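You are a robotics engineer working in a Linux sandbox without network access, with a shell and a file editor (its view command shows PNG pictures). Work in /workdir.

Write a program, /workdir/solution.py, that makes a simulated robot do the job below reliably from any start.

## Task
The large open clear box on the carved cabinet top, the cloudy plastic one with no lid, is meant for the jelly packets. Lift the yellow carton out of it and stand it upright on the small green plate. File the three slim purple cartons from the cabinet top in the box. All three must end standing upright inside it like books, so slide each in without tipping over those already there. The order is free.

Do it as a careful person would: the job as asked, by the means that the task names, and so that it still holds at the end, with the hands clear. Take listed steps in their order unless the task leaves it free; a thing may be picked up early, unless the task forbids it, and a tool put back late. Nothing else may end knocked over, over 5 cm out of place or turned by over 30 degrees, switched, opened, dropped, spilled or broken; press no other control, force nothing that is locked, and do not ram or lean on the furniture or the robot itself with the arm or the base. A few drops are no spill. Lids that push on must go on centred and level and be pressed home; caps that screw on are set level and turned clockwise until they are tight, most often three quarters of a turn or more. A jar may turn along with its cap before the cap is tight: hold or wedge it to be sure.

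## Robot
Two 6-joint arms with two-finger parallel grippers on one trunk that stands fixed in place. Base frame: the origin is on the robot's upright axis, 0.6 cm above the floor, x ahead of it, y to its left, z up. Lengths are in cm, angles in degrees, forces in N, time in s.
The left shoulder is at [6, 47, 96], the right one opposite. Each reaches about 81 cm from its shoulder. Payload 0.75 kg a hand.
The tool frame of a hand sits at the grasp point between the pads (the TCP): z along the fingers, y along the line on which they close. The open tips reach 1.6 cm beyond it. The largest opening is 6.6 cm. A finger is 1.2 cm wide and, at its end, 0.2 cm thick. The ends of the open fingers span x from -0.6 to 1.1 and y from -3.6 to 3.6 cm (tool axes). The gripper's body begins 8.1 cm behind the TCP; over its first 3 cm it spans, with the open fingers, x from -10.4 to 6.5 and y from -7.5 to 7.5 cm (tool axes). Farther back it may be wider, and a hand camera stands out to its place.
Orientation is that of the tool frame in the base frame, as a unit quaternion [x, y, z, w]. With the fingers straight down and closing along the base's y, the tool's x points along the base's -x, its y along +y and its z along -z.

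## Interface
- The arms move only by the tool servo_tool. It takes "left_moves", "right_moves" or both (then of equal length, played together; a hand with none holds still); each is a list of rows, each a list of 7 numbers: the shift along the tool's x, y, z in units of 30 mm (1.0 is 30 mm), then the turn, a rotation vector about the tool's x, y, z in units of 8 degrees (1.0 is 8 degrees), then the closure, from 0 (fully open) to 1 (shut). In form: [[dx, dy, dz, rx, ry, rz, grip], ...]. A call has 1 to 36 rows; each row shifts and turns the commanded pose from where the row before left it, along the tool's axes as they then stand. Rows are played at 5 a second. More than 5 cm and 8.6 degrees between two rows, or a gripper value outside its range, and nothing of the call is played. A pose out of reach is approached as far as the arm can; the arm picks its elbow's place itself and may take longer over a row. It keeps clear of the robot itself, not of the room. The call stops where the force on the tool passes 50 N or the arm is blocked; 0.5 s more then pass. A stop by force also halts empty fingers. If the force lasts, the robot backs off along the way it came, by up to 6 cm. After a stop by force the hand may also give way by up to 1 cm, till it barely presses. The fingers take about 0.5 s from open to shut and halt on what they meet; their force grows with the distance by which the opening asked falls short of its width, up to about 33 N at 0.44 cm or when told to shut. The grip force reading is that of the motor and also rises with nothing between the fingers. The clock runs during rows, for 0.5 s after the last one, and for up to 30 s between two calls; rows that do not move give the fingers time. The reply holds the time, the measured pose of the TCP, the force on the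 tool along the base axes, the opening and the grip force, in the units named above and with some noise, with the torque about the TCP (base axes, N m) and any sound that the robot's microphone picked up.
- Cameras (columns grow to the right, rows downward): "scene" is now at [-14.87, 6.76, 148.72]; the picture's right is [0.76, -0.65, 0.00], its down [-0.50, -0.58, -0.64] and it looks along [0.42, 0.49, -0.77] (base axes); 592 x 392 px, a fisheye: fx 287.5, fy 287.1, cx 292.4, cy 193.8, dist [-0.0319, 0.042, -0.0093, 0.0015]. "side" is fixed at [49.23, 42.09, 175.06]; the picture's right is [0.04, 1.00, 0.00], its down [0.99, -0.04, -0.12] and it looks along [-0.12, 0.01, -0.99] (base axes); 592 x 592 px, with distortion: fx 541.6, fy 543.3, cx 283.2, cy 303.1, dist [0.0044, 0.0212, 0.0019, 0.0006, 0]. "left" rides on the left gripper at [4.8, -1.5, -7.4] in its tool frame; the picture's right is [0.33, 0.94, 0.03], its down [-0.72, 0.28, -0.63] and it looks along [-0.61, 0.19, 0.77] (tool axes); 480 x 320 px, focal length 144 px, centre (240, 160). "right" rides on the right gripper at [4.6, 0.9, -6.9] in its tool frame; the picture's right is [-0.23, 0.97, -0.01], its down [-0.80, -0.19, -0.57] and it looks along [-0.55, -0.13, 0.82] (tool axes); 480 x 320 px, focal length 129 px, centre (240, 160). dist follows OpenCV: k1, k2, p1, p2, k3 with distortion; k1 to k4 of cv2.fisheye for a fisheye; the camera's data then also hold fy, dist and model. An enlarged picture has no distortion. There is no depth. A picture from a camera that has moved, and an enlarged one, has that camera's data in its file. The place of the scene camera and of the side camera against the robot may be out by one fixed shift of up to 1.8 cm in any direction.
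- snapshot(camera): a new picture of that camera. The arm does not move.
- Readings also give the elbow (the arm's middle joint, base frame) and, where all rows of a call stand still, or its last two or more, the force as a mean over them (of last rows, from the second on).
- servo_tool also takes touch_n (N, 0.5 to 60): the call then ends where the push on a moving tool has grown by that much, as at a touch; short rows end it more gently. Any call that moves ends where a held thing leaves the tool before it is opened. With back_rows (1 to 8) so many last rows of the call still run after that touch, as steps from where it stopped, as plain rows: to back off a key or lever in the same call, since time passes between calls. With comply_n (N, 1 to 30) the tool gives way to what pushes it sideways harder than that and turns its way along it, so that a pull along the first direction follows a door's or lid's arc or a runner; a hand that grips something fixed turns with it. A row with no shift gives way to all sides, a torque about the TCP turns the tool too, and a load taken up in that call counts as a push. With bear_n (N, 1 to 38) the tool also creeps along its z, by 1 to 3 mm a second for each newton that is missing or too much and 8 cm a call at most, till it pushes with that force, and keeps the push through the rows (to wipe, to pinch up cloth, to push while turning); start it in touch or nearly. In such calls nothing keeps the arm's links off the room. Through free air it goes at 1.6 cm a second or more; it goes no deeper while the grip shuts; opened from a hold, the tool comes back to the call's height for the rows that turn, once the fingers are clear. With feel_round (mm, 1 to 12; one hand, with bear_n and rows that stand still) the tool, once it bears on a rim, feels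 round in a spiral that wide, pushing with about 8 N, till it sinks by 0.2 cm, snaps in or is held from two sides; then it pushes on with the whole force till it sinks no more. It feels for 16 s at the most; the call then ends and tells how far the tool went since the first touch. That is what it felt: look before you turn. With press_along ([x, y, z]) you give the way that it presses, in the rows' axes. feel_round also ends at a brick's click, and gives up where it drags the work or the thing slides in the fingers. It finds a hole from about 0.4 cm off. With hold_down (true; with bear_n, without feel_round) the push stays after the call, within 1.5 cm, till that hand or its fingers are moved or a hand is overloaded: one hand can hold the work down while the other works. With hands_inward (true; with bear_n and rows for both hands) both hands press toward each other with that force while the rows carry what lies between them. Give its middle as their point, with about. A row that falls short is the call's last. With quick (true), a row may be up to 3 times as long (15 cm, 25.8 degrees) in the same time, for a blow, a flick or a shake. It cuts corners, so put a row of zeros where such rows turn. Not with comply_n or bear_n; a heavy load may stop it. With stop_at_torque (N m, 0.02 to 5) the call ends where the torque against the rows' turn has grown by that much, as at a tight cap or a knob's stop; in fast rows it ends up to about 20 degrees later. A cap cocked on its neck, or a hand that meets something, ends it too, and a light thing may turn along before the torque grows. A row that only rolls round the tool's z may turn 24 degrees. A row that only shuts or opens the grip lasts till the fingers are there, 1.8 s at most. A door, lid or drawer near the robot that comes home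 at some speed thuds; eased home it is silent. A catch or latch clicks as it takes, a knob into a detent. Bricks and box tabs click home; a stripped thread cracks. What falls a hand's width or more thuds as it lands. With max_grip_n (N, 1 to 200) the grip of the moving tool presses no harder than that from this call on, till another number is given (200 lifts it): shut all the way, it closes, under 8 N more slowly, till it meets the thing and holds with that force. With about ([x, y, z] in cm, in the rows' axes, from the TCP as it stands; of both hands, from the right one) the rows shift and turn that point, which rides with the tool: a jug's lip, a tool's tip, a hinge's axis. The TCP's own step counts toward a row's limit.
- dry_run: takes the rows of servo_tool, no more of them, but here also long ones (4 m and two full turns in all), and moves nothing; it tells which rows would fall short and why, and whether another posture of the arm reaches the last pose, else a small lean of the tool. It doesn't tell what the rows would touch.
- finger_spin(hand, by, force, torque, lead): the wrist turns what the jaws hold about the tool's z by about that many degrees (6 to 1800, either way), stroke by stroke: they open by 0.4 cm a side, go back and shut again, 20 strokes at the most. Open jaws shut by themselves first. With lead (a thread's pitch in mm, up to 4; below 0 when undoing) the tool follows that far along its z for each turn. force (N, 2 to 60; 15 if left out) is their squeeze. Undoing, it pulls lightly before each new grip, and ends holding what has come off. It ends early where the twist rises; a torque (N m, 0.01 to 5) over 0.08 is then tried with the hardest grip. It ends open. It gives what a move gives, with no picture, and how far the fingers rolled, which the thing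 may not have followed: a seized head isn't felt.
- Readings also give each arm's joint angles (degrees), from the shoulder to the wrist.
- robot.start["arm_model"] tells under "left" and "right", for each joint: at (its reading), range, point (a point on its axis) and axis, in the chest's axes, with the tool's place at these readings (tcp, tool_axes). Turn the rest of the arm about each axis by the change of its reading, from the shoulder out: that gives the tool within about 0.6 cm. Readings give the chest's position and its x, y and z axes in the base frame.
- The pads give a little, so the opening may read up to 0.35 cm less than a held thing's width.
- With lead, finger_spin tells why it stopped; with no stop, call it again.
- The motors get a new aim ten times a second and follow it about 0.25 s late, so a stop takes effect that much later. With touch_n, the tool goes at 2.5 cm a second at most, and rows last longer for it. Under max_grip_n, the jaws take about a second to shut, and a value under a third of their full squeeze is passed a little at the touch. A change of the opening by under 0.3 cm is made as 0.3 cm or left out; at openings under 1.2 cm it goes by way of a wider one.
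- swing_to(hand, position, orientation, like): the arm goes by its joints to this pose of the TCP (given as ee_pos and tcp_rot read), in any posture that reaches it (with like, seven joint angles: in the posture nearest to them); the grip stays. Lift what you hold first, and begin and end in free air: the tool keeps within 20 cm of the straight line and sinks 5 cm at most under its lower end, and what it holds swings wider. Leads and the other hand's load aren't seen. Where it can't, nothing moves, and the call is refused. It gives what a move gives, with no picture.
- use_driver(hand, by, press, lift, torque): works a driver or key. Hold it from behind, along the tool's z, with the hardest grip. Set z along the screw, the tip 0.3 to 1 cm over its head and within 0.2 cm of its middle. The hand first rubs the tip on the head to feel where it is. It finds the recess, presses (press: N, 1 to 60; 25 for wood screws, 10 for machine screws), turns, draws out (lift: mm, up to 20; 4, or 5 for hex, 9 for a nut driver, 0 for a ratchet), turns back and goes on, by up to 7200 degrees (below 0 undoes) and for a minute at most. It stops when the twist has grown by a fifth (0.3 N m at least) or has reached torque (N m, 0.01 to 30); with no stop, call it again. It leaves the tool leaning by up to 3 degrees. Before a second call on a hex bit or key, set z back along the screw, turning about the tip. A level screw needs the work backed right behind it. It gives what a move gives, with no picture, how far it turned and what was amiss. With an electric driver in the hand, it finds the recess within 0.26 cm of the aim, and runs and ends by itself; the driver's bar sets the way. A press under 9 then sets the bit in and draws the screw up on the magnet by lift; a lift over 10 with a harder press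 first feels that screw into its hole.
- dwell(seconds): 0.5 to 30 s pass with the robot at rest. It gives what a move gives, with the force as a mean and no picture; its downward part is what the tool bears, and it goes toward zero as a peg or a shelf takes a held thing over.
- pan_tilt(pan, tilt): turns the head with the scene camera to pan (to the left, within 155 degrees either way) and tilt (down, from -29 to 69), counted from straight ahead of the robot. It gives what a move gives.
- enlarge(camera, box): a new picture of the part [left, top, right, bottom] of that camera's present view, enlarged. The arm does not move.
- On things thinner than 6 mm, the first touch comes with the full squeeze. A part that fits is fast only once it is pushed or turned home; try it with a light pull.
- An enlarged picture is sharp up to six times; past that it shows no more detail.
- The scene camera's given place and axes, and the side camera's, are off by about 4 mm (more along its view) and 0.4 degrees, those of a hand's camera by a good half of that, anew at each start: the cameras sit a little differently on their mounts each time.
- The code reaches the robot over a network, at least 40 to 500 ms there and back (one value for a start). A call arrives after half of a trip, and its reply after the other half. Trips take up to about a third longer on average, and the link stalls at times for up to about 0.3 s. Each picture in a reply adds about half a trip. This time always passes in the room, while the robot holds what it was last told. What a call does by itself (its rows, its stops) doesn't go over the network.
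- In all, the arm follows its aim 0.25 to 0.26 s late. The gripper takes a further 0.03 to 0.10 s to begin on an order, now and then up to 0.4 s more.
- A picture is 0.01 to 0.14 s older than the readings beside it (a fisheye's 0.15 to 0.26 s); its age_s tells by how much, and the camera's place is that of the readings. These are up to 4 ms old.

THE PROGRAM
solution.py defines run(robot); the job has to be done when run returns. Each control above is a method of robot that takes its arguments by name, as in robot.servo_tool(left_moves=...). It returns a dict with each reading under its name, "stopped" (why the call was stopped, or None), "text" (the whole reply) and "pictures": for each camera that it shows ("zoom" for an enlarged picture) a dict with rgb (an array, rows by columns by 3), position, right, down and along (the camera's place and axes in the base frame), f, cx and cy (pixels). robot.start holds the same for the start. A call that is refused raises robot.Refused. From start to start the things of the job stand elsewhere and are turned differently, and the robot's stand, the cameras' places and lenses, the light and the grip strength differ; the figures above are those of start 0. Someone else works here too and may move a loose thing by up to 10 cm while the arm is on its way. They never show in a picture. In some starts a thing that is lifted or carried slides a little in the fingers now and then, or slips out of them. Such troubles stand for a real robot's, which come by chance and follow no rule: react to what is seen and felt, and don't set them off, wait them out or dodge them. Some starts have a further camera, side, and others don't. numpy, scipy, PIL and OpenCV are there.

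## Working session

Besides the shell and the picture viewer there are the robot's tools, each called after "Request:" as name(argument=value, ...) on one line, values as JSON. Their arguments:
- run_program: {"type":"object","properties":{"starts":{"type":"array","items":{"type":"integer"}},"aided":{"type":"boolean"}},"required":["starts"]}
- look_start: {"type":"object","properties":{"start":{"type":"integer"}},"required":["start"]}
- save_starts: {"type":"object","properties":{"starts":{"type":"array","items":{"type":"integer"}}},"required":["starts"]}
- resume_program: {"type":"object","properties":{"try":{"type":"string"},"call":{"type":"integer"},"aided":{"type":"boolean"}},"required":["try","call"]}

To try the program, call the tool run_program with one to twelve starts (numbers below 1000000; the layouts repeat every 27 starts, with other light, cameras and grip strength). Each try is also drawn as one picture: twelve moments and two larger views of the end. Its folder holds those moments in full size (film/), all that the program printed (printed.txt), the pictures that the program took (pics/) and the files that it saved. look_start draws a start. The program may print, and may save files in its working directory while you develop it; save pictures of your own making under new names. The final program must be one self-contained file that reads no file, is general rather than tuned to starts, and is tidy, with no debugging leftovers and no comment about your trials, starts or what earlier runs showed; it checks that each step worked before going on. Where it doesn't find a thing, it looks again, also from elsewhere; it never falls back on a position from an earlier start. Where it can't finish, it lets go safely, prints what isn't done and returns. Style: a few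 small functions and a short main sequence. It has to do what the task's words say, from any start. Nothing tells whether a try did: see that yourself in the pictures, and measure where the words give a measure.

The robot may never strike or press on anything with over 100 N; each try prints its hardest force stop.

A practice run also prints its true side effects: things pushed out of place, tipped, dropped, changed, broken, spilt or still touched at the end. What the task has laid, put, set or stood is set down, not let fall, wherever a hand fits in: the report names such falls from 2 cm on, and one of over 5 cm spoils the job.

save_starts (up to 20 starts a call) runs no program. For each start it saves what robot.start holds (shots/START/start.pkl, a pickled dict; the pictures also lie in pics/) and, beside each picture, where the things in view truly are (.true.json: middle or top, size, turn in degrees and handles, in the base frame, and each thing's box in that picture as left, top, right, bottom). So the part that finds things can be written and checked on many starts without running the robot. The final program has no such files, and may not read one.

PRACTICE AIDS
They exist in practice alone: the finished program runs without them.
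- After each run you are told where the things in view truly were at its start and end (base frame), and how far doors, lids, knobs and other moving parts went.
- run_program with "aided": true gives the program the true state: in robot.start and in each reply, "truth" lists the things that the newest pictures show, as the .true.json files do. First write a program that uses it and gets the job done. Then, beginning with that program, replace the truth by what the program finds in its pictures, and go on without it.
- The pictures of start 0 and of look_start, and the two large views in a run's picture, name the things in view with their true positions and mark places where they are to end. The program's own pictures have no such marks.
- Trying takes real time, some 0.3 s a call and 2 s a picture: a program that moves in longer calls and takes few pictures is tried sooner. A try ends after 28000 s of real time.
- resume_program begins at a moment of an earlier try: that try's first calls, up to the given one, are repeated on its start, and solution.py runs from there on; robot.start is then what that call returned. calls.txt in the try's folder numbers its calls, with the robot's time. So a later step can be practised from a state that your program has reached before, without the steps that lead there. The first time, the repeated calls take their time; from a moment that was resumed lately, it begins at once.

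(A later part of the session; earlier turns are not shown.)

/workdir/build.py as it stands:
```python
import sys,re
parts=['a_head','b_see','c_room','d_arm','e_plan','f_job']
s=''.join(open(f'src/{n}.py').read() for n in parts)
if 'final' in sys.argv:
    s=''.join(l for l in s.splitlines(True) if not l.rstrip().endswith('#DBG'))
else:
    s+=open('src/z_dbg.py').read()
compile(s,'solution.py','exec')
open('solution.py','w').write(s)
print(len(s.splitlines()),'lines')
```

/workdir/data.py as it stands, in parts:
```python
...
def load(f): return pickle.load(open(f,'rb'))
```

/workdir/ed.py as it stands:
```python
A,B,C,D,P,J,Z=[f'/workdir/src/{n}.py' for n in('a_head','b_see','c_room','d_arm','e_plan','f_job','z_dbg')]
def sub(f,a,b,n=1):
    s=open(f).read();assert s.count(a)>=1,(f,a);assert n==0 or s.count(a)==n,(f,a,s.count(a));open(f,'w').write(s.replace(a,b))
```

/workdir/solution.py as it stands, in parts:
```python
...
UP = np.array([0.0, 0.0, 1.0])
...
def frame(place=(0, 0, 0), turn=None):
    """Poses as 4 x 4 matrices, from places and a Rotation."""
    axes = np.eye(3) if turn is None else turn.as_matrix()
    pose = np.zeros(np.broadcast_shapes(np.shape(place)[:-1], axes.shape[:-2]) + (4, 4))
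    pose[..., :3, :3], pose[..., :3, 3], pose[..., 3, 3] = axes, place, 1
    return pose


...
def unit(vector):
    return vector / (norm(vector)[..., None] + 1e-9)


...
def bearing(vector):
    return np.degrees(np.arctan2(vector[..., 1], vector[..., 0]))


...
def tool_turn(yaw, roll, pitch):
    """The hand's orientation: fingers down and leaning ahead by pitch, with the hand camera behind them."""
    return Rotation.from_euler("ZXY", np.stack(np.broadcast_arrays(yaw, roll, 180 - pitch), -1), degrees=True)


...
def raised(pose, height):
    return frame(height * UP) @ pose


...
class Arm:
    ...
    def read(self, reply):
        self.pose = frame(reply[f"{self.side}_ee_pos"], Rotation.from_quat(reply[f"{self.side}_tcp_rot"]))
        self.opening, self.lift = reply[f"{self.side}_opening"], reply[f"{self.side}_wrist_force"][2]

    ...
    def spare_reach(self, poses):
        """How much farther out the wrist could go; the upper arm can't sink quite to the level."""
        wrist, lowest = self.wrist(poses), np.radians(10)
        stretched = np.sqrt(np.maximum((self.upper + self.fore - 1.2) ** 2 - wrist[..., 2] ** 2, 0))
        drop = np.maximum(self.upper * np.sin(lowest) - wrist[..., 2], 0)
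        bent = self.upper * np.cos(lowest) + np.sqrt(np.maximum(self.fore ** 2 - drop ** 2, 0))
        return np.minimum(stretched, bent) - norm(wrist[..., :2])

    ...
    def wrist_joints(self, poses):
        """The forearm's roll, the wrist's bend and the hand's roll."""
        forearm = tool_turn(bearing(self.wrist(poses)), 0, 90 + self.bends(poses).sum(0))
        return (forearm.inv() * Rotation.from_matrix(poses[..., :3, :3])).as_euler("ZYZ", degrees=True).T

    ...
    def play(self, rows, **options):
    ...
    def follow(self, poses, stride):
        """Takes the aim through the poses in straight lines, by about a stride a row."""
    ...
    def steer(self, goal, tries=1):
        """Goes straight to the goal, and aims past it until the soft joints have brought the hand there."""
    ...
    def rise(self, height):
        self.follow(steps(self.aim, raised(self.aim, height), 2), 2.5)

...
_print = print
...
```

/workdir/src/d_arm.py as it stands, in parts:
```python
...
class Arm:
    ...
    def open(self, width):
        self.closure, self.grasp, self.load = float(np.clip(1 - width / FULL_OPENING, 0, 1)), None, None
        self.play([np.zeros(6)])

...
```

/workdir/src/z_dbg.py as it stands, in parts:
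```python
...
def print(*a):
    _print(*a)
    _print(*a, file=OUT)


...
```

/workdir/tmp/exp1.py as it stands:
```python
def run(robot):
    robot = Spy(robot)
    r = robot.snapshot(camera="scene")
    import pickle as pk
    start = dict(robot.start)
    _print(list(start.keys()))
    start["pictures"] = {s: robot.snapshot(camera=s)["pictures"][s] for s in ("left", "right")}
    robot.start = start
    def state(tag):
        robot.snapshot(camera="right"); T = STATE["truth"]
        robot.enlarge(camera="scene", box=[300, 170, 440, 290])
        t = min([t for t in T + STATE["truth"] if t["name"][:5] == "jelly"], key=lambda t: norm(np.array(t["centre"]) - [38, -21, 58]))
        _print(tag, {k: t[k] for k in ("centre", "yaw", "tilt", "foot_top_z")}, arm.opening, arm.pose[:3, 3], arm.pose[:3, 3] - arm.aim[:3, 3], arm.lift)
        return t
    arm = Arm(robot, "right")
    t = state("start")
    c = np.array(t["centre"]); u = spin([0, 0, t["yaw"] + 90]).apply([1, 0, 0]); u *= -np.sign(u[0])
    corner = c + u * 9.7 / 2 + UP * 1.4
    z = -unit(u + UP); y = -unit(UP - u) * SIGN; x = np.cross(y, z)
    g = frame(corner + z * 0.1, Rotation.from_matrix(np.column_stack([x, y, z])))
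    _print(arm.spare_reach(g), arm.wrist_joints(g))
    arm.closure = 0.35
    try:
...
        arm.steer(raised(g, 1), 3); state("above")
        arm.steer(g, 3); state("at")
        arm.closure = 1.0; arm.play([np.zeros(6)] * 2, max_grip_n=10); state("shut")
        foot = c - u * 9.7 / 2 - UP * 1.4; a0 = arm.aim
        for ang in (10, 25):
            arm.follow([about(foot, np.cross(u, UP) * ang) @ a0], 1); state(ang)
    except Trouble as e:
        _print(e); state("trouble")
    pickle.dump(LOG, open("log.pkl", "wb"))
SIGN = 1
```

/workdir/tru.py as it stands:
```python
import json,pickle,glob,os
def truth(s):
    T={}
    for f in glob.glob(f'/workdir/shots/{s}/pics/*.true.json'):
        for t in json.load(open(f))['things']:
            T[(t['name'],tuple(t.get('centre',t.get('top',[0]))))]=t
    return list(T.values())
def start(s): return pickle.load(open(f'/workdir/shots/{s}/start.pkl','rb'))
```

Request:
resume_program(try="016_start74", call=97, aided=true)

```text
start 74: the program ran to its end; ended at 248 s after 8 calls; force stops 0; side effects: jelly powder box tipped; jelly powder box was dropped, not set down; picture: runs/017_start74/film.png
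truly, at the start (base frame, cm): dried mango box middle [35.7, 3.9, 64.5], turned 178.0 degrees; small plate middle [42.2, 31.2, 57.9], turned -67.0 degrees; jelly powder box middle [34.8, 18.5, 61.9], turned 175.0 degrees; food box top [35.7, 3.9, 57.4], turned -92.0 degrees; jelly powder box middle [39.5, -23.1, 61.9], turned 37.0 degrees; jelly powder box middle [42.5, -14.0, 61.9], turned 124.0 degrees; food box middle [35.7, 3.9, 62.2], turned -92.0 degrees; kitchen roll middle [49.2, 48.9, 65.3], turned -63.0 degrees; vase middle [42.9, -45.6, 65.9], turned 128.0 degrees
truly, at the end (base frame, cm): dried mango box middle [42.6, 30.6, 65.3], turned 159.0 degrees; small plate middle [42.6, 30.7, 57.9], turned -67.0 degrees; jelly powder box middle [36.1, 9.7, 62.3], turned 178.0 degrees; food box top [35.7, 4.4, 57.4], turned -92.0 degrees; jelly powder box middle [38.8, -19.8, 58.5], turned 67.0 degrees; jelly powder box middle [42.5, -13.9, 61.9], turned 125.0 degrees; vase middle [42.9, -45.6, 65.9], turned 128.0 degrees; food box middle [35.7, 4.4, 62.2], turned -92.0 degrees
truly, parts that move: carved cabinet left door turns from 0 (shut) to 100 (open) degrees: 0 at the start, 0 to 0 on the way, 0 at the end; carved cabinet right door turns from 0 (shut) to 100 (open) degrees: 0 at the start, 0 to 0 on the way, 0 at the end
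['stopped', 'text', 't', 'left_ee_pos', 'left_tcp_rot', 'left_wrist_force', 'left_mean force', 'left_ft_torque', 'left_opening', 'left_grasp_force', 'left_joint angles', 'left_elbow', 'right_ee_pos', 'right_tcp_rot', 'right_wrist_force', 'right_mean force', 'right_ft_torque', 'right_opening', 'right_grasp_force', 'right_joint angles', 'right_elbow', "right joints allow a turn about the tool's z of", 'chest position', 'chest axes', 'head pan, tilt', 'truth', 'pictures', 'arm_model']
start {'centre': [38.8, -19.8, 58.5], 'yaw': 67.0, 'tilt': 90, 'foot_top_z': [57.1, 59.9]} 2.41 [ 32.12 -47.36 121.73] [0. 0. 0.] -7.9
4.564114193028345 [ -75.37   46.94 -112.3 ]
the right arm doesn't get there
trouble {'centre': [38.8, -19.8, 58.5], 'yaw': 67.0, 'tilt': 90, 'foot_top_z': [57.1, 59.9]} 4.29 [ 33.75 -27.43  92.47] [0. 0. 0.] 1.6
```

```bash
cd /workdir && python3 build.py && python3 - <<'E'
from ed import *
sub('tmp/exp1.py','''        arm.follow([raised(g, 18), raised(g, 3)], 4)
''','''        arm.follow([frame([36, -22, 80], tool_turn(-23 + 90 * SIGN, 0, 0))], 4)
        arm.follow([raised(g, 12), raised(g, 3)], 4)
''')
sub('tmp/exp1.py',"y = unit(UP - u) * SIGN","y = -unit(UP - u) * SIGN")
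E
cat tmp/exp1.py >> solution.py
```

```text
1326 lines
```

Request:
resume_program(try="016_start74", call=97, aided=true)

```text
start 74: the program ran to its end; ended at 252 s after 9 calls; force stops 0; side effects: jelly powder box tipped; jelly powder box was dropped, not set down; picture: runs/018_start74/film.png
truly, at the start (base frame, cm): dried mango box middle [35.7, 3.9, 64.5], turned 178.0 degrees; small plate middle [42.2, 31.2, 57.9], turned -67.0 degrees; jelly powder box middle [34.8, 18.5, 61.9], turned 175.0 degrees; food box top [35.7, 3.9, 57.4], turned -92.0 degrees; jelly powder box middle [39.5, -23.1, 61.9], turned 37.0 degrees; jelly powder box middle [42.5, -14.0, 61.9], turned 124.0 degrees; food box middle [35.7, 3.9, 62.2], turned -92.0 degrees; kitchen roll middle [49.2, 48.9, 65.3], turned -63.0 degrees; vase middle [42.9, -45.6, 65.9], turned 128.0 degrees
truly, at the end (base frame, cm): dried mango box middle [42.6, 30.6, 65.3], turned 159.0 degrees; small plate middle [42.6, 30.7, 57.9], turned -67.0 degrees; jelly powder box middle [36.1, 9.7, 62.3], turned 178.0 degrees; food box top [35.7, 4.4, 57.4], turned -92.0 degrees; jelly powder box middle [38.8, -19.8, 58.5], turned 67.0 degrees; jelly powder box middle [42.5, -13.9, 61.9], turned 125.0 degrees; food box middle [35.7, 4.4, 62.2], turned -92.0 degrees; vase middle [42.9, -45.6, 65.9], turned 128.0 degrees; carved cabinet right door middle [27.5, -22.4, 31.4], turned to 0.0 degrees (shut 0.0, open 100.0)
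truly, parts that move: carved cabinet right door turns from 0 (shut) to 100 (open) degrees: 0 at the start, 0 to 0 on the way, 0 at the end
['stopped', 'text', 't', 'left_ee_pos', 'left_tcp_rot', 'left_wrist_force', 'left_mean force', 'left_ft_torque', 'left_opening', 'left_grasp_force', 'left_joint angles', 'left_elbow', 'right_ee_pos', 'right_tcp_rot', 'right_wrist_force', 'right_mean force', 'right_ft_torque', 'right_opening', 'right_grasp_force', 'right_joint angles', 'right_elbow', "right joints allow a turn about the tool's z of", 'chest position', 'chest axes', 'head pan, tilt', 'truth', 'pictures', 'arm_model']
start {'centre': [38.8, -19.8, 58.5], 'yaw': 67.0, 'tilt': 90, 'foot_top_z': [57.1, 59.9]} 2.41 [ 32.12 -47.36 121.73] [0. 0. 0.] -7.9
4.564114193028345 [-75.37  46.94  67.7 ]
the right arm doesn't get there
trouble {'centre': [38.8, -19.8, 58.5], 'yaw': 67.0, 'tilt': 90, 'foot_top_z': [57.1, 59.9]} 4.29 [ 35.22 -18.11  66.28] [0. 0. 0.] 9.8
```

```bash
cd /workdir && cut -c1-520 runs/018_start74/dbg.txt; python3 - <<'E'
import pickle
from tru import start
print(start(0)['arm_model']['right']['range'])
for l in pickle.load(open('runs/018_start74/log.pkl','rb')):
    if l[0]=='servo_tool': print(l[2]['right_joint angles'],l[2]['right_tcp_rot'])
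E
```

```text
  mv #6 r 14 [ 36.45 -22.25  80.75] lag [ 0.45 -0.25  0.75] F [-8.7, -8.9, 4.5] 4.29 247.8 
  mv #7 r 10 [ 35.22 -18.11  66.28] lag [ 0.82 -0.18  3.45] F [-2.9, -7.7, 9.8] 4.29 250.5  right hand out of reach, approached as far as the arm can: row 9 (row 9: the arm would meet the robot's body; short by 2.6 cm and 0.0 degrees)
[[-175.0, 175.0], [-104.0, 70.0], [0.0, 0.0], [2.0, 178.0], [-175.0, 175.0], [-105.0, 126.0], [-175.0, 175.0]]
[39.8, 23.1, 0.0, 110.1, -1.8, 46.6, -25.7] [-0.549, 0.836, -0.011, 0.004]
[65.3, 55.1, 0.0, 105.0, -72.9, 49.2, 62.8] [-0.507, 0.767, -0.331, 0.214]
```

```bash
cd /workdir && python3 build.py && python3 - <<'E'
s=open('tmp/exp1.py').read()
i=s.index('    corner = c + u');j=s.index('    except Trouble')
s=s[:i]+'''    w = np.cross(UP, u); w *= -np.sign(w[1])
    corner = c + u * 9.7 / 2 + w * 7.5 / 2
    d = -unit(u + w)
    g = frame(corner + d * 1.6 + UP * 1.6, tool_turn(bearing(d), 0, 0))
    _print(arm.spare_reach(g), arm.wrist_joints(g))
    arm.closure = 0.0
    try:
        arm.follow([raised(g, 18), raised(g, 4)], 4)
        arm.steer(raised(g, 2.5), 3); state("above")
        arm.steer(g, 2); state("at")
        arm.closure = 1.0; arm.play([np.zeros(6)] * 2, max_grip_n=6); state("shut")
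        for h in (2, 4, 8):
            arm.rise(h); state(h)
'''+s[j:]
open('tmp/exp2.py','w').write(s.replace("    _print(list(start.keys()))\n",""))
E
cat tmp/exp2.py >> solution.py
```

```text
1326 lines
```

Request:
resume_program(try="016_start74", call=97, aided=true)

```text
start 74: the program ran to its end; ended at 272 s after 25 calls; force stops 0; side effects: jelly powder box tipped; jelly powder box was dropped, not set down; picture: runs/019_start74/film.png
truly, at the start (base frame, cm): dried mango box middle [35.7, 3.9, 64.5], turned 178.0 degrees; small plate middle [42.2, 31.2, 57.9], turned -67.0 degrees; jelly powder box middle [34.8, 18.5, 61.9], turned 175.0 degrees; food box top [35.7, 3.9, 57.4], turned -92.0 degrees; jelly powder box middle [39.5, -23.1, 61.9], turned 37.0 degrees; jelly powder box middle [42.5, -14.0, 61.9], turned 124.0 degrees; food box middle [35.7, 3.9, 62.2], turned -92.0 degrees; kitchen roll middle [49.2, 48.9, 65.3], turned -63.0 degrees; vase middle [42.9, -45.6, 65.9], turned 128.0 degrees
truly, at the end (base frame, cm): dried mango box middle [42.6, 30.6, 65.3], turned 159.0 degrees; small plate middle [42.6, 30.7, 57.9], turned -67.0 degrees; jelly powder box middle [36.1, 9.7, 62.3], turned 178.0 degrees; food box top [35.7, 4.4, 57.4], turned -92.0 degrees; jelly powder box middle [40.8, -19.6, 58.5], turned 62.0 degrees; jelly powder box middle [42.8, -13.6, 61.9], turned 132.0 degrees; vase middle [42.9, -45.6, 65.9], turned 128.0 degrees; food box middle [35.7, 4.4, 62.2], turned -92.0 degrees; carved cabinet right door middle [27.5, -22.4, 31.4], turned to 0.0 degrees (shut 0.0, open 100.0)
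truly, parts that move: carved cabinet right door turns from 0 (shut) to 100 (open) degrees: 0 at the start, 0 to 0 on the way, 0 at the end
start {'centre': [38.8, -19.8, 58.5], 'yaw': 67.0, 'tilt': 90, 'foot_top_z': [57.1, 59.9]} 2.41 [ 32.12 -47.36 121.73] [0. 0. 0.] -7.9
12.677604214634975 [-0.   21.21 20.8 ]
above {'centre': [38.8, -19.8, 58.5], 'yaw': 67.0, 'tilt': 90, 'foot_top_z': [57.1, 59.9]} 6.6 [ 34.54 -20.63  62.52] [ 1.13 -0.32  0.84] 3.1
at {'centre': [38.8, -19.8, 58.5], 'yaw': 67.0, 'tilt': 90, 'foot_top_z': [57.1, 59.9]} 6.6 [ 34.1  -20.93  60.18] [ 0.87 -0.49  0.92] 10.1
shut {'centre': [40.8, -19.6, 58.5], 'yaw': 62.0, 'tilt': 90, 'foot_top_z': [57.1, 59.9]} 0.0 [ 34.13 -20.77  60.04] [ 0.9  -0.33  0.78] 7.8
2 {'centre': [40.8, -19.6, 58.5], 'yaw': 62.0, 'tilt': 90, 'foot_top_z': [57.1, 59.9]} 0.0 [ 33.81 -21.07  61.86] [ 0.58 -0.63  0.6 ] -14.2
4 {'centre': [40.8, -19.6, 58.5], 'yaw': 62.0, 'tilt': 90, 'foot_top_z': [57.1, 59.9]} 0.0 [ 33.86 -20.92  65.85] [ 0.63 -0.48  0.59] -12.8
8 {'centre': [40.8, -19.6, 58.5], 'yaw': 62.0, 'tilt': 90, 'foot_top_z': [57.1, 59.9]} 0.0 [ 33.47 -20.96  74.03] [ 0.24 -0.52  0.77] -10.8
```

```bash
cd /workdir && cat build.py && wc -l src/* && cat src/a_head.py src/b_see.py
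```

```text
import sys,re
parts=['a_head','b_see','c_room','d_arm','e_plan','f_job']
s=''.join(open(f'src/{n}.py').read() for n in parts)
if 'final' in sys.argv:
    s=''.join(l for l in s.splitlines(True) if not l.rstrip().endswith('#DBG'))
else:
    s+=open('src/z_dbg.py').read()
compile(s,'solution.py','exec')
open('solution.py','w').write(s)
print(len(s.splitlines()),'lines')
  138 src/a_head.py
  213 src/b_see.py
   65 src/c_room.py
  150 src/d_arm.py
  222 src/e_plan.py
  419 src/f_job.py
  119 src/z_dbg.py
 1326 total
"""Stands the yellow carton on the green plate and files the three purple cartons in the clear box.

Every round looks at the cabinet top afresh, plans the next transfer and carries it out. A carton
that no arm can take all the way is stood on a free spot first. Lengths are in cm, angles in degrees.
"""
from contextlib import suppress
from dataclasses import dataclass, replace
from itertools import combinations, islice, permutations

import cv2
import numpy as np
from scipy import ndimage
from scipy.optimize import least_squares
from scipy.spatial.transform import Rotation

UP = np.array([0.0, 0.0, 1.0])
SIDES = np.array([[1.0, 0, 0], [0, 1, 0], [-1, 0, 0], [0, -1, 0]])

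# Usual length, width and height of the things; the pictures give the sizes at hand.
USUAL = {"purple": np.array([8.0, 3.0, 11.2]), "yellow": np.array([11.0, 4.0, 16.3]),
         "box": np.array([21.4, 15.4, 11.8]), "plate": np.array([15.5, 15.5, 1.6])}
NAMES = {"yellow": "yellow carton", "box": "clear box", "plate": "green plate", "purple": "purple carton"}
COUNTS = {"yellow": 1, "box": 1, "plate": 1, "purple": 3}
# The cartons' print: a band round the head and a hem on the broad faces, in shares of the height from the top.
BANDS = {"purple": "cream", "yellow": "green"}
BAND_TOP, BAND_FOOT, HEM = 0.015, 0.21, 0.94
FLOOR = {"box": 0.45, "plate": 0.9}  # over the cabinet top
TALLEST = 26  # taken for a bystander whose top can't be made out
GRIP_FORCE = 15
FULL_OPENING = 6.6
ROUNDS = 16


class Trouble(Exception):
    """A step did not go as it should."""


# ---------------------------------------------------------------- geometry

def frame(place=(0, 0, 0), turn=None):
    """Poses as 4 x 4 matrices, from places and a Rotation."""
    axes = np.eye(3) if turn is None else turn.as_matrix()
    pose = np.zeros(np.broadcast_shapes(np.shape(place)[:-1], axes.shape[:-2]) + (4, 4))
    pose[..., :3, :3], pose[..., :3, 3], pose[..., 3, 3] = axes, place, 1
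    return pose


def spin(vector):
    return Rotation.from_rotvec(vector, degrees=True)


def upright(place, yaw):
    return frame(place, spin(np.multiply.outer(yaw, UP)))


def about(pivot, vector):
    """The turn by a rotation vector about a point."""
    return frame(pivot, spin(vector)) @ frame(-pivot)


def carry(pose, points):
    """Points given in the frame of one or many poses, in the base frame."""
    return points @ np.swapaxes(pose[..., :3, :3], -1, -2) + pose[..., None, :3, 3]


def turn_of(pose):
    return Rotation.from_matrix(pose[..., :3, :3]).as_rotvec(degrees=True)


def norm(vector):
    return np.linalg.norm(vector, axis=-1)


def unit(vector):
    return vector / (norm(vector)[..., None] + 1e-9)


def grid(*values):
    """Every combination of the values, one to a row."""
    return np.stack(np.meshgrid(*values, indexing="ij"), -1).reshape(-1, len(values)).astype(float)


def wrap(angle):
    return (angle + 180) % 360 - 180


def bearing(vector):
    return np.degrees(np.arctan2(vector[..., 1], vector[..., 0]))


def ramp(value, low, high):
    return np.clip((value - low) / (high - low), 0, 1)


@dataclass(eq=False)
class Thing:
    """An upright block, known by the middle of its top."""
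    kind: str
    top: np.ndarray
    yaw: float
    size: np.ndarray

    @property
    def pose(self):
        return upright(self.top, self.yaw)

    def corners(self):
        if self.kind == "plate":
            return carry(self.pose, ring(16) * self.size / 2)
        return carry(self.pose, grid([-0.5, 0.5], [-0.5, 0.5], [0, -1]) * self.size)

    def at(self, pose):
        return replace(self, top=pose[:3, 3].copy(), yaw=bearing(pose[:3, 0]))

    def beside(self, points):
        """How far points lie outside the ground plan; below zero inside it."""
        local = (points - self.top) @ self.pose[:3, :2]
        if self.kind == "plate":
            return norm(local) - self.size[0] / 2
        beyond = abs(local) - self.size[:2] / 2
        return norm(np.maximum(beyond, 0)) + np.minimum(beyond.max(-1), 0)

    def distance(self, points):
        """How far sets of points are from the thing, or from the box's walls for a set that reaches down into it."""
        aside, above = self.beside(points), points[..., 2] - self.top[2]
        if self.kind == "box":
            aside = np.where((aside * (above < 3)).sum(-1, keepdims=True) < 0, -aside - 0.4, aside)
        return np.where((aside > 0) & (above > 0), np.hypot(aside, above), np.maximum(aside, above))


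def ring(count):
    angles = np.arange(count) * 2 * np.pi / count
    return np.column_stack([np.cos(angles), np.sin(angles), np.zeros(count)])


DECK = Thing("deck", np.array([-10.0, 0, 83.5]), 0.0, np.array([56.0, 121, 4]))  # the robot's own platform


# ---------------------------------------------------------------- seeing

class View:
    """An undistorted picture with its camera, and how well each pixel matches each colour."""

    def __init__(self, picture, shift=0.0, white=None):
        self.eye = np.array(picture["position"]) + shift
        self.axes = np.array([picture["right"], picture["down"], picture["along"]])
        self.focal, self.centre = picture["f"], np.array([picture["cx"], picture["cy"]]) - 0.5
        self.rgb = cv2.GaussianBlur(np.asarray(picture["rgb"], np.float32), (0, 0), 0.7)
        red, green, blue = np.log(self.rgb + 4).transpose(2, 0, 1)
        tones = np.dstack([(red + green + blue) / 3, red - green, blue - green])
        if white is None:
            plain = tones[norm(tones[..., 1:]) <= max(0.4, norm(tones[..., 1:]).min())]
            white = np.median(plain[plain[:, 0] >= np.percentile(plain[:, 0], 70)], axis=0)
        self.white = white
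        self.colours = colour_maps(*(tones - white).transpose(2, 0, 1))
        for kind in BANDS:  # lettering and labels count as the colour around them
            self.colours[kind][ndimage.binary_erosion(ndimage.binary_fill_holes(self.colours[kind] > 0.4))] = 1
        in_front = np.max([self.colours[name] for name in ("robot", "yellow", "purple")], axis=0)
        self.hiding = {kind: self.colours["robot"] if kind in BANDS else in_front for kind in COUNTS}

    def project(self, points):
        local = (points - self.eye) @ self.axes.T
        return local[..., :2] / np.maximum(local[..., 2:], 0.1) * self.focal + self.centre

    def onto(self, pixels, height):
        """Where the rays of pixels meet a level plane."""
        rays = np.column_stack([(pixels - self.centre) / self.focal, np.ones(len(pixels))]) @ self.axes
        return self.eye + rays * (height - self.eye[2]) / np.minimum(rays[:, 2:], -1e-3)

    def match(self, colour, points):
        return sample(self.colours[colour], self.project(points))

    def hides(self, thing):
        """Whether something stands before part of the thing's top, and nothing shows that would be behind it."""
        top = carry(thing.pose, grid([-0.3, -0.1, 0.1, 0.3], [-0.3, 0, 0.3], [0]) * thing.size)
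        own, wood, wall = (self.match(colour, top) for colour in (thing.kind, "wood", "wall"))
        behind = (np.maximum(wood, wall) * (1 - own)).mean()
        return behind < 0.35 and own.mean() + behind < 0.8

    def cover(self, things, margin):
        """The pixels that things take up, with a margin in cm."""
        mask = np.zeros(self.rgb.shape[:2], np.uint8)
        for thing in things:
            grown = replace(thing, top=thing.top + margin * UP * (thing.kind != "plate"), size=thing.size + 2 * margin)
            cv2.fillConvexPoly(mask, cv2.convexHull(self.project(grown.corners()).round().astype(np.int32)), 1)
        return mask > 0


def sample(image, pixels, outside=0.0):
    return ndimage.map_coordinates(image, [pixels[..., 1], pixels[..., 0]], order=1, cval=outside)


def colour_maps(light, red, blue):
    """Matches from 0 to 1, from the logarithms of brightness, redness and blueness against the wall's."""
    bright, faded = ramp(light, -0.95, -0.6), 1 + ramp(light, -1.2, -0.7) * ramp(-light, 0.3, 0.5)
    return {"purple": ramp(blue * faded, 0.17, 0.35) * ramp(red * faded, 0.03, 0.13),
            "yellow": ramp(-blue, 0.35, 0.55) * ramp(red, -0.05, 0.07) * ramp(-red, -0.6, -0.45) * ramp(light, -1.5, -1.2),
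            "cream": ramp(light - red, -1.35, -1.1) * ramp(-blue, -0.22, -0.08) * ramp(blue, -0.55, -0.4),
            "green": ramp(-red, 0.15, 0.3),
            "plate": bright * ramp(-red, 0.04, 0.08) * ramp(-blue, 0.01, 0.07) * ramp(red, -0.4, -0.3),
            "box": bright * ramp(blue, -0.08, 0.0) * ramp(-blue, -0.3, -0.2) * ramp(-red, -0.15, -0.08),
            "wall": bright * ramp(-np.hypot(red, blue), -0.25, -0.15),
            "wood": (1 - bright) * ramp(red, 0.1, 0.18) * ramp(-blue, -0.15, -0.05) * ramp(blue, -0.6, -0.45),
            "robot": ramp(-light, 0.75, 0.95) * ramp(-abs(red), -0.16, -0.1) * ramp(-abs(blue - 0.07), -0.22, -0.15)}


def likeness(view, kind, size, poses):
    """How well the picture agrees with a thing at each of the poses: 1 at best."""
    def mean(colour, points, weights=None):
        points = carry(poses, points)
        seen = (1 - 0.9 * sample(view.hiding[kind], view.project(points), 1.0)) * (1 if weights is None else weights) + 1e-6
        return (view.match(colour, points) * seen).sum(-1) / seen.sum(-1)

    if kind == "plate":
        rim = ring(20) * size / 2
        return mean(kind, np.vstack([0.88 * rim, 0.5 * rim[::2]])) - mean(kind, 1.12 * rim)
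    normals = np.repeat(SIDES, [3, 6, 3, 6], axis=0)
    shares = np.concatenate([np.linspace(-0.3, 0.3, 3), np.linspace(-0.42, 0.42, 6)] * 2)
    rim = (normals / 2 + shares[:, None] * np.cross(UP, normals)) * size
    eye = carry(np.linalg.inv(poses), view.eye[None])
    facing = np.maximum((unit(eye - rim) * normals).sum(-1) - 0.15, 0)
    if kind == "box":
        outline = rim - (facing > 0)[..., None] * size[2] * UP
        return (mean(kind, outline - 0.9 * normals) + mean(kind, rim - size[2] / 2 * UP, facing)) / 2 \
            - 0.5 * mean(kind, outline + 0.9 * normals)
    face = grid(np.linspace(-0.43, 0.43, 6), [-0.33, 0, 0.33], [0]) * size
    unbanded = 1 - mean(BANDS[kind], rim - BAND_FOOT / 2 * size[2] * UP, facing)
    return mean(kind, face) - 0.6 * mean(kind, rim + 0.6 * normals) - 0.6 * unbanded * ramp(facing.max(-1), 0, 0.2)


def search(view, kind, size, heights, allowed):
    """Likely places of a thing with its top at one of the heights and where allowed, the best first."""
    pixels = np.argwhere(ndimage.binary_erosion(view.colours[kind] > 0.5))[:, ::-1]
    step, spread = (0.5, [0]) if kind in BANDS else (1.0, np.arange(-6, 7, 3))
    tops = []
    for height in heights:
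        cells = np.unique(np.round(view.onto(pixels, height)[:, :2] / step), axis=0)
        cells = np.unique((cells[:, None] + grid(spread, spread)).reshape(-1, 2), axis=0)
        tops.append(np.column_stack([cells * step, np.full(len(cells), height)]))
    tops = np.vstack(tops)
    tops = tops[allowed(tops)]
    if not len(tops):
        return
    yaws = [0.0] if kind == "plate" else np.arange(0.0, 180, 10)
    scores = np.array([likeness(view, kind, size, upright(tops, yaw)) for yaw in yaws])
    while scores.max() > 0.35:
        yaw, place = np.unravel_index(scores.argmax(), scores.shape)
        yield Thing(kind, tops[place], yaws[yaw], size)
        scores[:, norm(tops - tops[place]) < 0.8 * size[1]] = 0


def edges(kind, size, eye):
    """Short strokes along the borders of a thing's colour as seen from an eye, in shares of its size.

    In a picture each stroke has the colour on its left."""
    if kind == "plate":
        rim = ring(120) / 2
        return np.stack([rim, np.roll(rim, -1, axis=0)], 1)
    facing = (unit(eye - SIDES * size / 2) * SIDES).sum(-1)
    lines = []
    for index, side in enumerate(SIDES):
        first, last = (side - np.cross(UP, side)) / 2, (side + np.cross(UP, side)) / 2
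        if facing[index] <= 0:
            lines += [(first, last)] if unit(eye)[2] > 0.2 or facing.max() <= 0 else []
        elif kind == "box":
            lines.append((first - UP, last - UP))
        else:
            upper, lower, foot = np.outer([BAND_TOP, BAND_FOOT, HEM if side[1] else 1], UP)
            if facing[index] > 0.12:
                lines += [(first - upper, last - upper), (last - lower, first - lower), (first - foot, last - foot)]
            if facing[index - 1] <= 0:
                lines.append((first - lower, first - foot))
            if facing[(index + 1) % 4] <= 0:
                lines.append((last - foot, last - lower))
    shares = np.linspace(0.12, 0.86, 14)[:, None, None] + [[0], [0.02]]
    return np.concatenate([start + shares * (end - start) for start, end in lines])


def trace(view, kind, strokes, reach):
    """Seeks the colour's border across each stroke: where it is, the normals, and where it was found or hidden."""
    ends = view.project(strokes)
    outward = unit(ends[:, 1] - ends[:, 0]) @ [[0, 1], [-1, 0]]
    span = np.clip(reach * view.focal / norm(strokes[:, 0] - view.eye), 1.5, 40)[:, None]
    offsets = np.arange(-span.max() - 3, span.max() + 3.1, 0.5)
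    pixels = ends.mean(1)[:, None] + offsets[:, None] * outward[:, None]
    colour, hiding = sample(view.colours[kind], pixels), sample(view.hiding[kind], pixels, 1.0)
    contrast = norm(np.stack([np.gradient(sample(view.rgb[..., c], pixels), axis=1) for c in range(3)], -1))[:, 5:-5]
    drop = (colour[:, :-10] - colour[:, 10:]) * (1 - hiding[:, 10:])
    strength = np.maximum(drop, 0) * contrast * ramp(-abs(offsets[5:-5]) / span, -1.3, 0)
    rows, peak = np.arange(len(strokes)), strength.argmax(1)
    near = contrast ** 4 * (abs(np.arange(contrast.shape[1]) - peak[:, None]) <= 3) + 1e-9
    offset = (near * offsets[5:-5]).sum(1) / near.sum(1)
    found = (drop[rows, peak] > 0.4) & (strength[rows, peak] > 0) & (abs(offset) <= span[:, 0])
    hidden = ~found & (hiding[:, abs(offsets) <= 3].max(1) > 0.5)
    return ends.mean(1) + offset[:, None] * outward, outward, found, hidden


def fit(view, kind, model, spread, reaches=(0.9, 0.5, 0.25)):
    """Fits model(changes) -> (pose, size) to the picture; spread is how large each change is likely to be.

    Gives the changes, and the shares of the borders that were found and that are hidden."""
    spread = np.array(spread, float)

    def placed(scaled):
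        pose, size = model(scaled * spread)
        return carry(pose, strokes * size)

    def misfit(scaled):
        gaps = ((view.project(placed(scaled).mean(1)) - border) * outward).sum(-1)[found]
        return np.concatenate([np.sign(gaps) * np.sqrt(np.log1p((gaps / slack) ** 2)) * slack, scaled])

    scaled = np.zeros(len(spread))
    for reach in reaches:
        pose, size = model(scaled * spread)
        strokes = edges(kind, size, (view.eye - pose[:3, 3]) @ pose[:3, :3])
        border, outward, found, hidden = trace(view, kind, placed(scaled), reach)
        slack = max(0.6, 0.25 * reach * view.focal / norm(pose[:3, 3] - view.eye))
        scaled = least_squares(misfit, scaled, method="lm", max_nfev=200).x
    return scaled * spread, found.mean(), hidden.mean()


def refine(view, thing, stretch=0.0):
    """The thing fitted to the picture in place, yaw and, by about the share stretch, size; and the share found."""
    def changed(by):
        sizes = by[[3, 3, 5]] if thing.kind == "plate" else by[3:]
        return Thing(thing.kind, thing.top + [by[0], by[1], 0], thing.yaw + by[2], thing.size * (1 + sizes))

    def model(by):
        return changed(by).pose, changed(by).size

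    by, found, _ = fit(view, thing.kind, model, [1, 1, 8, *np.broadcast_to(stretch, 3)],
                       (0.9, 0.5, 0.25) if thing.kind in BANDS else (1.6, 0.8, 0.4))
    return changed(by), found


def find(view, kind, size, heights, allowed, stretch=0.0, former=()):
    """The upright things of a kind that the picture shows, the clearest first; former places count for a little more."""
    rated = []
    for guess in [*former, *islice(search(view, kind, size, heights, allowed), 10)]:
        thing, found = refine(view, replace(guess, size=size), stretch)
        rated.append((likeness(view, kind, thing.size, thing.pose) + found * (1.25 if guess in former else 1), thing))
    things = []
    for quality, thing in sorted(rated, key=lambda pair: -pair[0]):
        own = view.cover([thing], 0) & (view.colours[kind] > 0.5)
        unexplained = (own & ~view.cover(things, 0.2)).sum() > 0.3 * own.sum()
        if quality > 0.85 and unexplained and all(other.beside(thing.top) > 0.35 * size[1] for other in things):
            things.append(thing)
            thing.quality = quality  #DBG
    return things
```

```bash
cd /workdir && cat src/c_room.py src/d_arm.py
```

```text
class Room:
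    """The cabinet top, the wall behind it and the bystanders on it.

    Its own frame has x along the back edge and y away from the wall."""

    def __init__(self, view, level, things):
        wood = ndimage.binary_opening(cv2.blur(view.colours["wood"], (3, 3)) > 0.4, iterations=2)
        parts, _ = ndimage.label(wood)
        cabinet = np.isin(parts, parts[view.cover(things, 3) & wood])
        self.pose = back_edge(view, cabinet, level)
        along = self.local(view.onto(np.argwhere(cabinet)[:, ::-1], level))[:, 0]
        plan = self.local(np.vstack([thing.corners() for thing in things]))
        self.ends = max(along.min(), plan[:, 0].min() - 25), min(along.max(), plan[:, 0].max() + 25)
        self.sure = plan[:, 0].min(), plan[:, 0].max(), plan[:, 1].max()
        self.origin = np.array([self.ends[0] - 10, -4, 0])
        self.distances = self.distance_map(view, things)

    def local(self, points):
        return (points - self.pose[:3, 3]) @ self.pose[:3, :3]

    def from_bystanders(self, points):
        cells = np.moveaxis(self.local(points) - self.origin, -1, 0)
        return ndimage.map_coordinates(self.distances, cells, order=1, cval=50.0)

    def distance_map(self, view, things):
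        """The distance from each cubic cm over the top to the nearest that the picture doesn't show to be free."""
        shape = (int(np.ptp(self.ends)) + 20, 56, 42)
        local = grid(*map(np.arange, shape)) + self.origin
        pixels = view.project(carry(self.pose, local))
        against_wall = (self.local(view.onto(pixels, self.pose[2, 3]))[:, 1] < -3).reshape(shape)
        x, y, z = local.T.reshape(3, *shape)
        known = view.cover(things, 1.0) | (view.colours["purple"] > 0.5) | own_body(view)

        def shows(mask, grain):
            return sample(ndimage.binary_opening(mask & ~known, iterations=grain) * 1.0, pixels).reshape(shape) > 0.5

        unclear = shows(cv2.blur(view.colours["wood"], (3, 3)) < 0.35, 3)
        solid = np.cumprod(ndimage.grey_closing(unclear, (1, 1, 7), mode="nearest")
                           & np.maximum.accumulate(unclear, axis=2), axis=2) > 0
        dark = shows(view.colours["wall"] < 0.3, 2) & against_wall & (z >= 12) & (z <= TALLEST)
        solid |= (dark.sum(2) >= 3)[..., None] & (y < 9)
        solid &= (x > self.ends[0] + 3) & (x < self.ends[1] - 3) & (y > 3) & (y < max(self.sure[2], 26)) & (z <= TALLEST)
        return ndimage.distance_transform_edt(~solid) - 0.5 if solid.any() else np.full(shape, 50.0)


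def back_edge(view, cabinet, level):
    """The frame of the straight line that bounds the cabinet's pixels on the far side."""
    columns = np.flatnonzero(cabinet.any(0))
    if len(columns) < 100:
        raise Trouble("the cabinet top is not in view")
    border = view.onto(np.column_stack([columns, cabinet.argmax(0)[columns]]), level)
    starts, ends = (border[::8][index] for index in np.triu_indices(len(border[::8]), 4))
    normals = unit(np.cross(ends - starts, UP))
    ahead = border @ normals.T - (starts * normals).sum(1)
    best = ((abs(ahead) < 0.6).sum(0) - 0.7 * ((ahead < -1.5) & (ahead > -25)).sum(0)).argmax()
    return upright(border[abs(ahead[:, best]) < 0.6].mean(0), bearing(normals[best]) - 90)


def own_body(view):
    """The pixels of the robot's platform and of all the black that hangs together with it."""
    deck = view.cover([replace(DECK, size=DECK.size * [1, 1, 0])], 0.5)
    parts, _ = ndimage.label(ndimage.binary_opening(view.colours["robot"] > 0.5, iterations=2))
    return deck | ndimage.binary_dilation(np.isin(parts, parts[deck & (parts > 0)]), iterations=4)


# ---------------------------------------------------------------- arms

def tool_turn(yaw, roll, pitch):
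    """The hand's orientation: fingers down and leaning ahead by pitch, with the hand camera behind them."""
    return Rotation.from_euler("ZXY", np.stack(np.broadcast_arrays(yaw, roll, 180 - pitch), -1), degrees=True)


def tool_angles(pose):
    yaw, roll, pitch = Rotation.from_matrix(pose[:3, :3]).as_euler("ZXY", degrees=True)
    return np.array([yaw, roll, wrap(180 - pitch)])


def raised(pose, height):
    return frame(height * UP) @ pose


def steps(start, goal, stride):
    """Poses on the straight way to the goal, no more than a stride and a row's turn apart."""
    step = np.linalg.inv(start) @ goal
    shift, turn = step[:3, 3], turn_of(step)
    shares = np.linspace(0, 1, int(max(norm(shift) / stride, norm(turn) / min(4 + stride, 8.4))) + 2)[1:, None]
    return start @ frame(shares * shift, spin(shares * turn))


class Arm:
    """One arm. Its hand is read to be at pose and meant to be at aim; order is what the motors were told."""

    def __init__(self, robot, side):
        self.robot, self.side, self.closure = robot, side, 0.0
        self.grasp = self.load = None  # the hand's pose in the frame of a held carton, and its foot in the hand's
        model, picture = robot.start["arm_model"][side], robot.start["pictures"][side]
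        joints = np.array([*model["point"], model["tcp"]])[[1, 3, 5, 7]]
        self.shoulder = joints[0] + robot.start["chest position"]
        self.upper, self.fore, self.hand = norm(np.diff(joints, axis=0))
        self.rest = frame(self.shoulder + [26, 0, 26], tool_turn(0, 0, 30))
        self.read(robot.start)
        self.aim, self.order, self.slack = self.pose, self.pose, np.zeros(2)
        self.camera = carry(np.linalg.inv(self.pose), (picture["position"] - 0.9 * np.array(picture["along"]))[None])[0]
        rail = grid([-1.2, 1.2], np.linspace(-6.5, 6.5, 5), [-9.2], [1.3])
        bracket = np.linspace([*self.camera, 1.3], [2, 0, -12, 0.4], 3)
        self.body = np.vstack([rail, bracket, [-8.2, 0, -12, 2.8], [0, 0, -14, 3.5], [0, 0, -20, 4]])

    def read(self, reply):
        self.pose = frame(reply[f"{self.side}_ee_pos"], Rotation.from_quat(reply[f"{self.side}_tcp_rot"]))
        self.opening, self.lift = reply[f"{self.side}_opening"], reply[f"{self.side}_wrist_force"][2]

    def held_up(self):
        """Grows as something keeps the hand from sinking: its lag and the force together, as friction blurs each."""
        return self.pose[2, 3] - self.aim[2, 3] + max(self.lift, 4) / 8

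    def wrist(self, poses):
        return poses[..., :3, 3] - self.hand * poses[..., :3, 2] - self.shoulder

    def spare_reach(self, poses):
        """How much farther out the wrist could go; the upper arm can't sink quite to the level."""
        wrist, lowest = self.wrist(poses), np.radians(10)
        stretched = np.sqrt(np.maximum((self.upper + self.fore - 1.2) ** 2 - wrist[..., 2] ** 2, 0))
        drop = np.maximum(self.upper * np.sin(lowest) - wrist[..., 2], 0)
        bent = self.upper * np.cos(lowest) + np.sqrt(np.maximum(self.fore ** 2 - drop ** 2, 0))
        return np.minimum(stretched, bent) - norm(wrist[..., :2])

    def bends(self, poses):
        """The upper arm's slope, and the forearm's against it."""
        wrist = self.wrist(poses)
        half = np.arccos(np.minimum(norm(wrist) / (self.upper + self.fore), 1))
        return np.degrees([np.arcsin(unit(wrist)[..., 2]) + half, -2 * half])

    def wrist_joints(self, poses):
        """The forearm's roll, the wrist's bend and the hand's roll."""
        forearm = tool_turn(bearing(self.wrist(poses)), 0, 90 + self.bends(poses).sum(0))
        return (forearm.inv() * Rotation.from_matrix(poses[..., :3, :3])).as_euler("ZYZ", degrees=True).T

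    def leaned(self, pose):
        """The pose leaned toward the shoulder, about the foot of the load, as far as the reach asks."""
        pivot = pose[:3, 3] if self.load is None else carry(pose, self.load).mean(0)
        leans = np.arange(0, 60, 0.5)
        poses = about(pivot, np.outer(leans, unit(np.cross(self.wrist(pose), UP)))) @ pose
        return poses[(np.minimum(self.spare_reach(poses), 0) - 0.04 * leans).argmax()]

    def take_aim(self, pose):
        """The order that gets the hand to a pose: shoulder and elbow stick, so it leads them the way they are going."""
        wrist, bends = self.wrist(pose), self.bends(pose)
        lead = self.slack + 2 * (bends - self.bends(self.aim))
        self.aim, self.slack = pose, np.clip(lead, [-0.35, -0.6], [0.045 * norm(wrist[:2]), 0.4])
        axis = unit(np.cross(wrist, UP))
        elbow = self.shoulder + spin(-axis * bends[1] / 2).apply(unit(wrist)) * self.upper
        return about(self.shoulder, axis * self.slack[0]) @ about(elbow, axis * self.slack[1]) @ pose

    def play(self, rows, **options):
        rows = [[*map(float, row), self.closure] for row in rows]
        for first in range(0, len(rows), 36):
            reply = self.robot.servo_tool(**{f"{self.side}_moves": rows[first:first + 36]}, **options)
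            self.read(reply)
            dbg_move(self, rows, reply)  #DBG
            if reply["stopped"]:
                self.aim, self.order, self.slack = self.pose, self.pose, np.zeros(2)
                raise Trouble(f"the {self.side} arm {reply['stopped']}")
        if "out of reach" in reply["text"] and self.catch_up(2.5):
            raise Trouble(f"the {self.side} arm doesn't get there")

    def catch_up(self, limit):
        """Tells whether the hand has fallen short by more than the limit, and if so counts anew from where it is."""
        short = norm(self.aim[:3, 3] - self.pose[:3, 3]) > limit
        if short:
            self.aim = self.pose
            self.order = self.take_aim(self.pose)
        return short

    def follow(self, poses, stride):
        """Takes the aim through the poses in straight lines, by about a stride a row."""
        orders = [self.order]
        for goal in poses:
            for pose in steps(self.aim, self.leaned(goal), stride):
                orders.extend(steps(orders[-1], self.take_aim(pose), 4.9))
        moves, self.order = np.linalg.inv(orders[:-1]) @ orders[1:], orders[-1]
        self.play([*np.hstack([moves[:, :3, 3] / 3, turn_of(moves) / 8]), np.zeros(6)])

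    def steer(self, goal, tries=1):
        """Goes straight to the goal, and aims past it until the soft joints have brought the hand there."""
        goal = self.leaned(goal)
        for _ in range(tries):
            shift, turn = goal[:3, 3] - self.pose[:3, 3], turn_of(goal @ np.linalg.inv(self.pose))
            self.follow([frame(shift) @ about(self.aim[:3, 3], turn) @ self.aim], 1.5)
            miss = goal[:3, 3] - self.pose[:3, 3]
            if abs(miss @ goal[:3, 1]) < 0.25 and norm(miss) < 0.7:
                return

    def relax(self, height):
        """Takes back a push downward, without lifting the hand."""
        self.aim = raised(self.aim, height)
        self.follow([self.aim], 1)

    def rise(self, height):
        self.follow(steps(self.aim, raised(self.aim, height), 2), 2.5)

    def holds(self, carton):
        return -0.7 < self.opening - carton.size[1] < 1.2

    def open(self, width):
        self.closure, self.grasp, self.load = float(np.clip(1 - width / FULL_OPENING, 0, 1)), None, None
        self.play([np.zeros(6)])

    def shut(self, grasp):
        self.closure, self.grasp = 1.0, grasp
        self.play([np.zeros(6)] * 2, max_grip_n=GRIP_FORCE)

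    def look(self):
        return View(self.robot.snapshot(camera=self.side)["pictures"][self.side])
```

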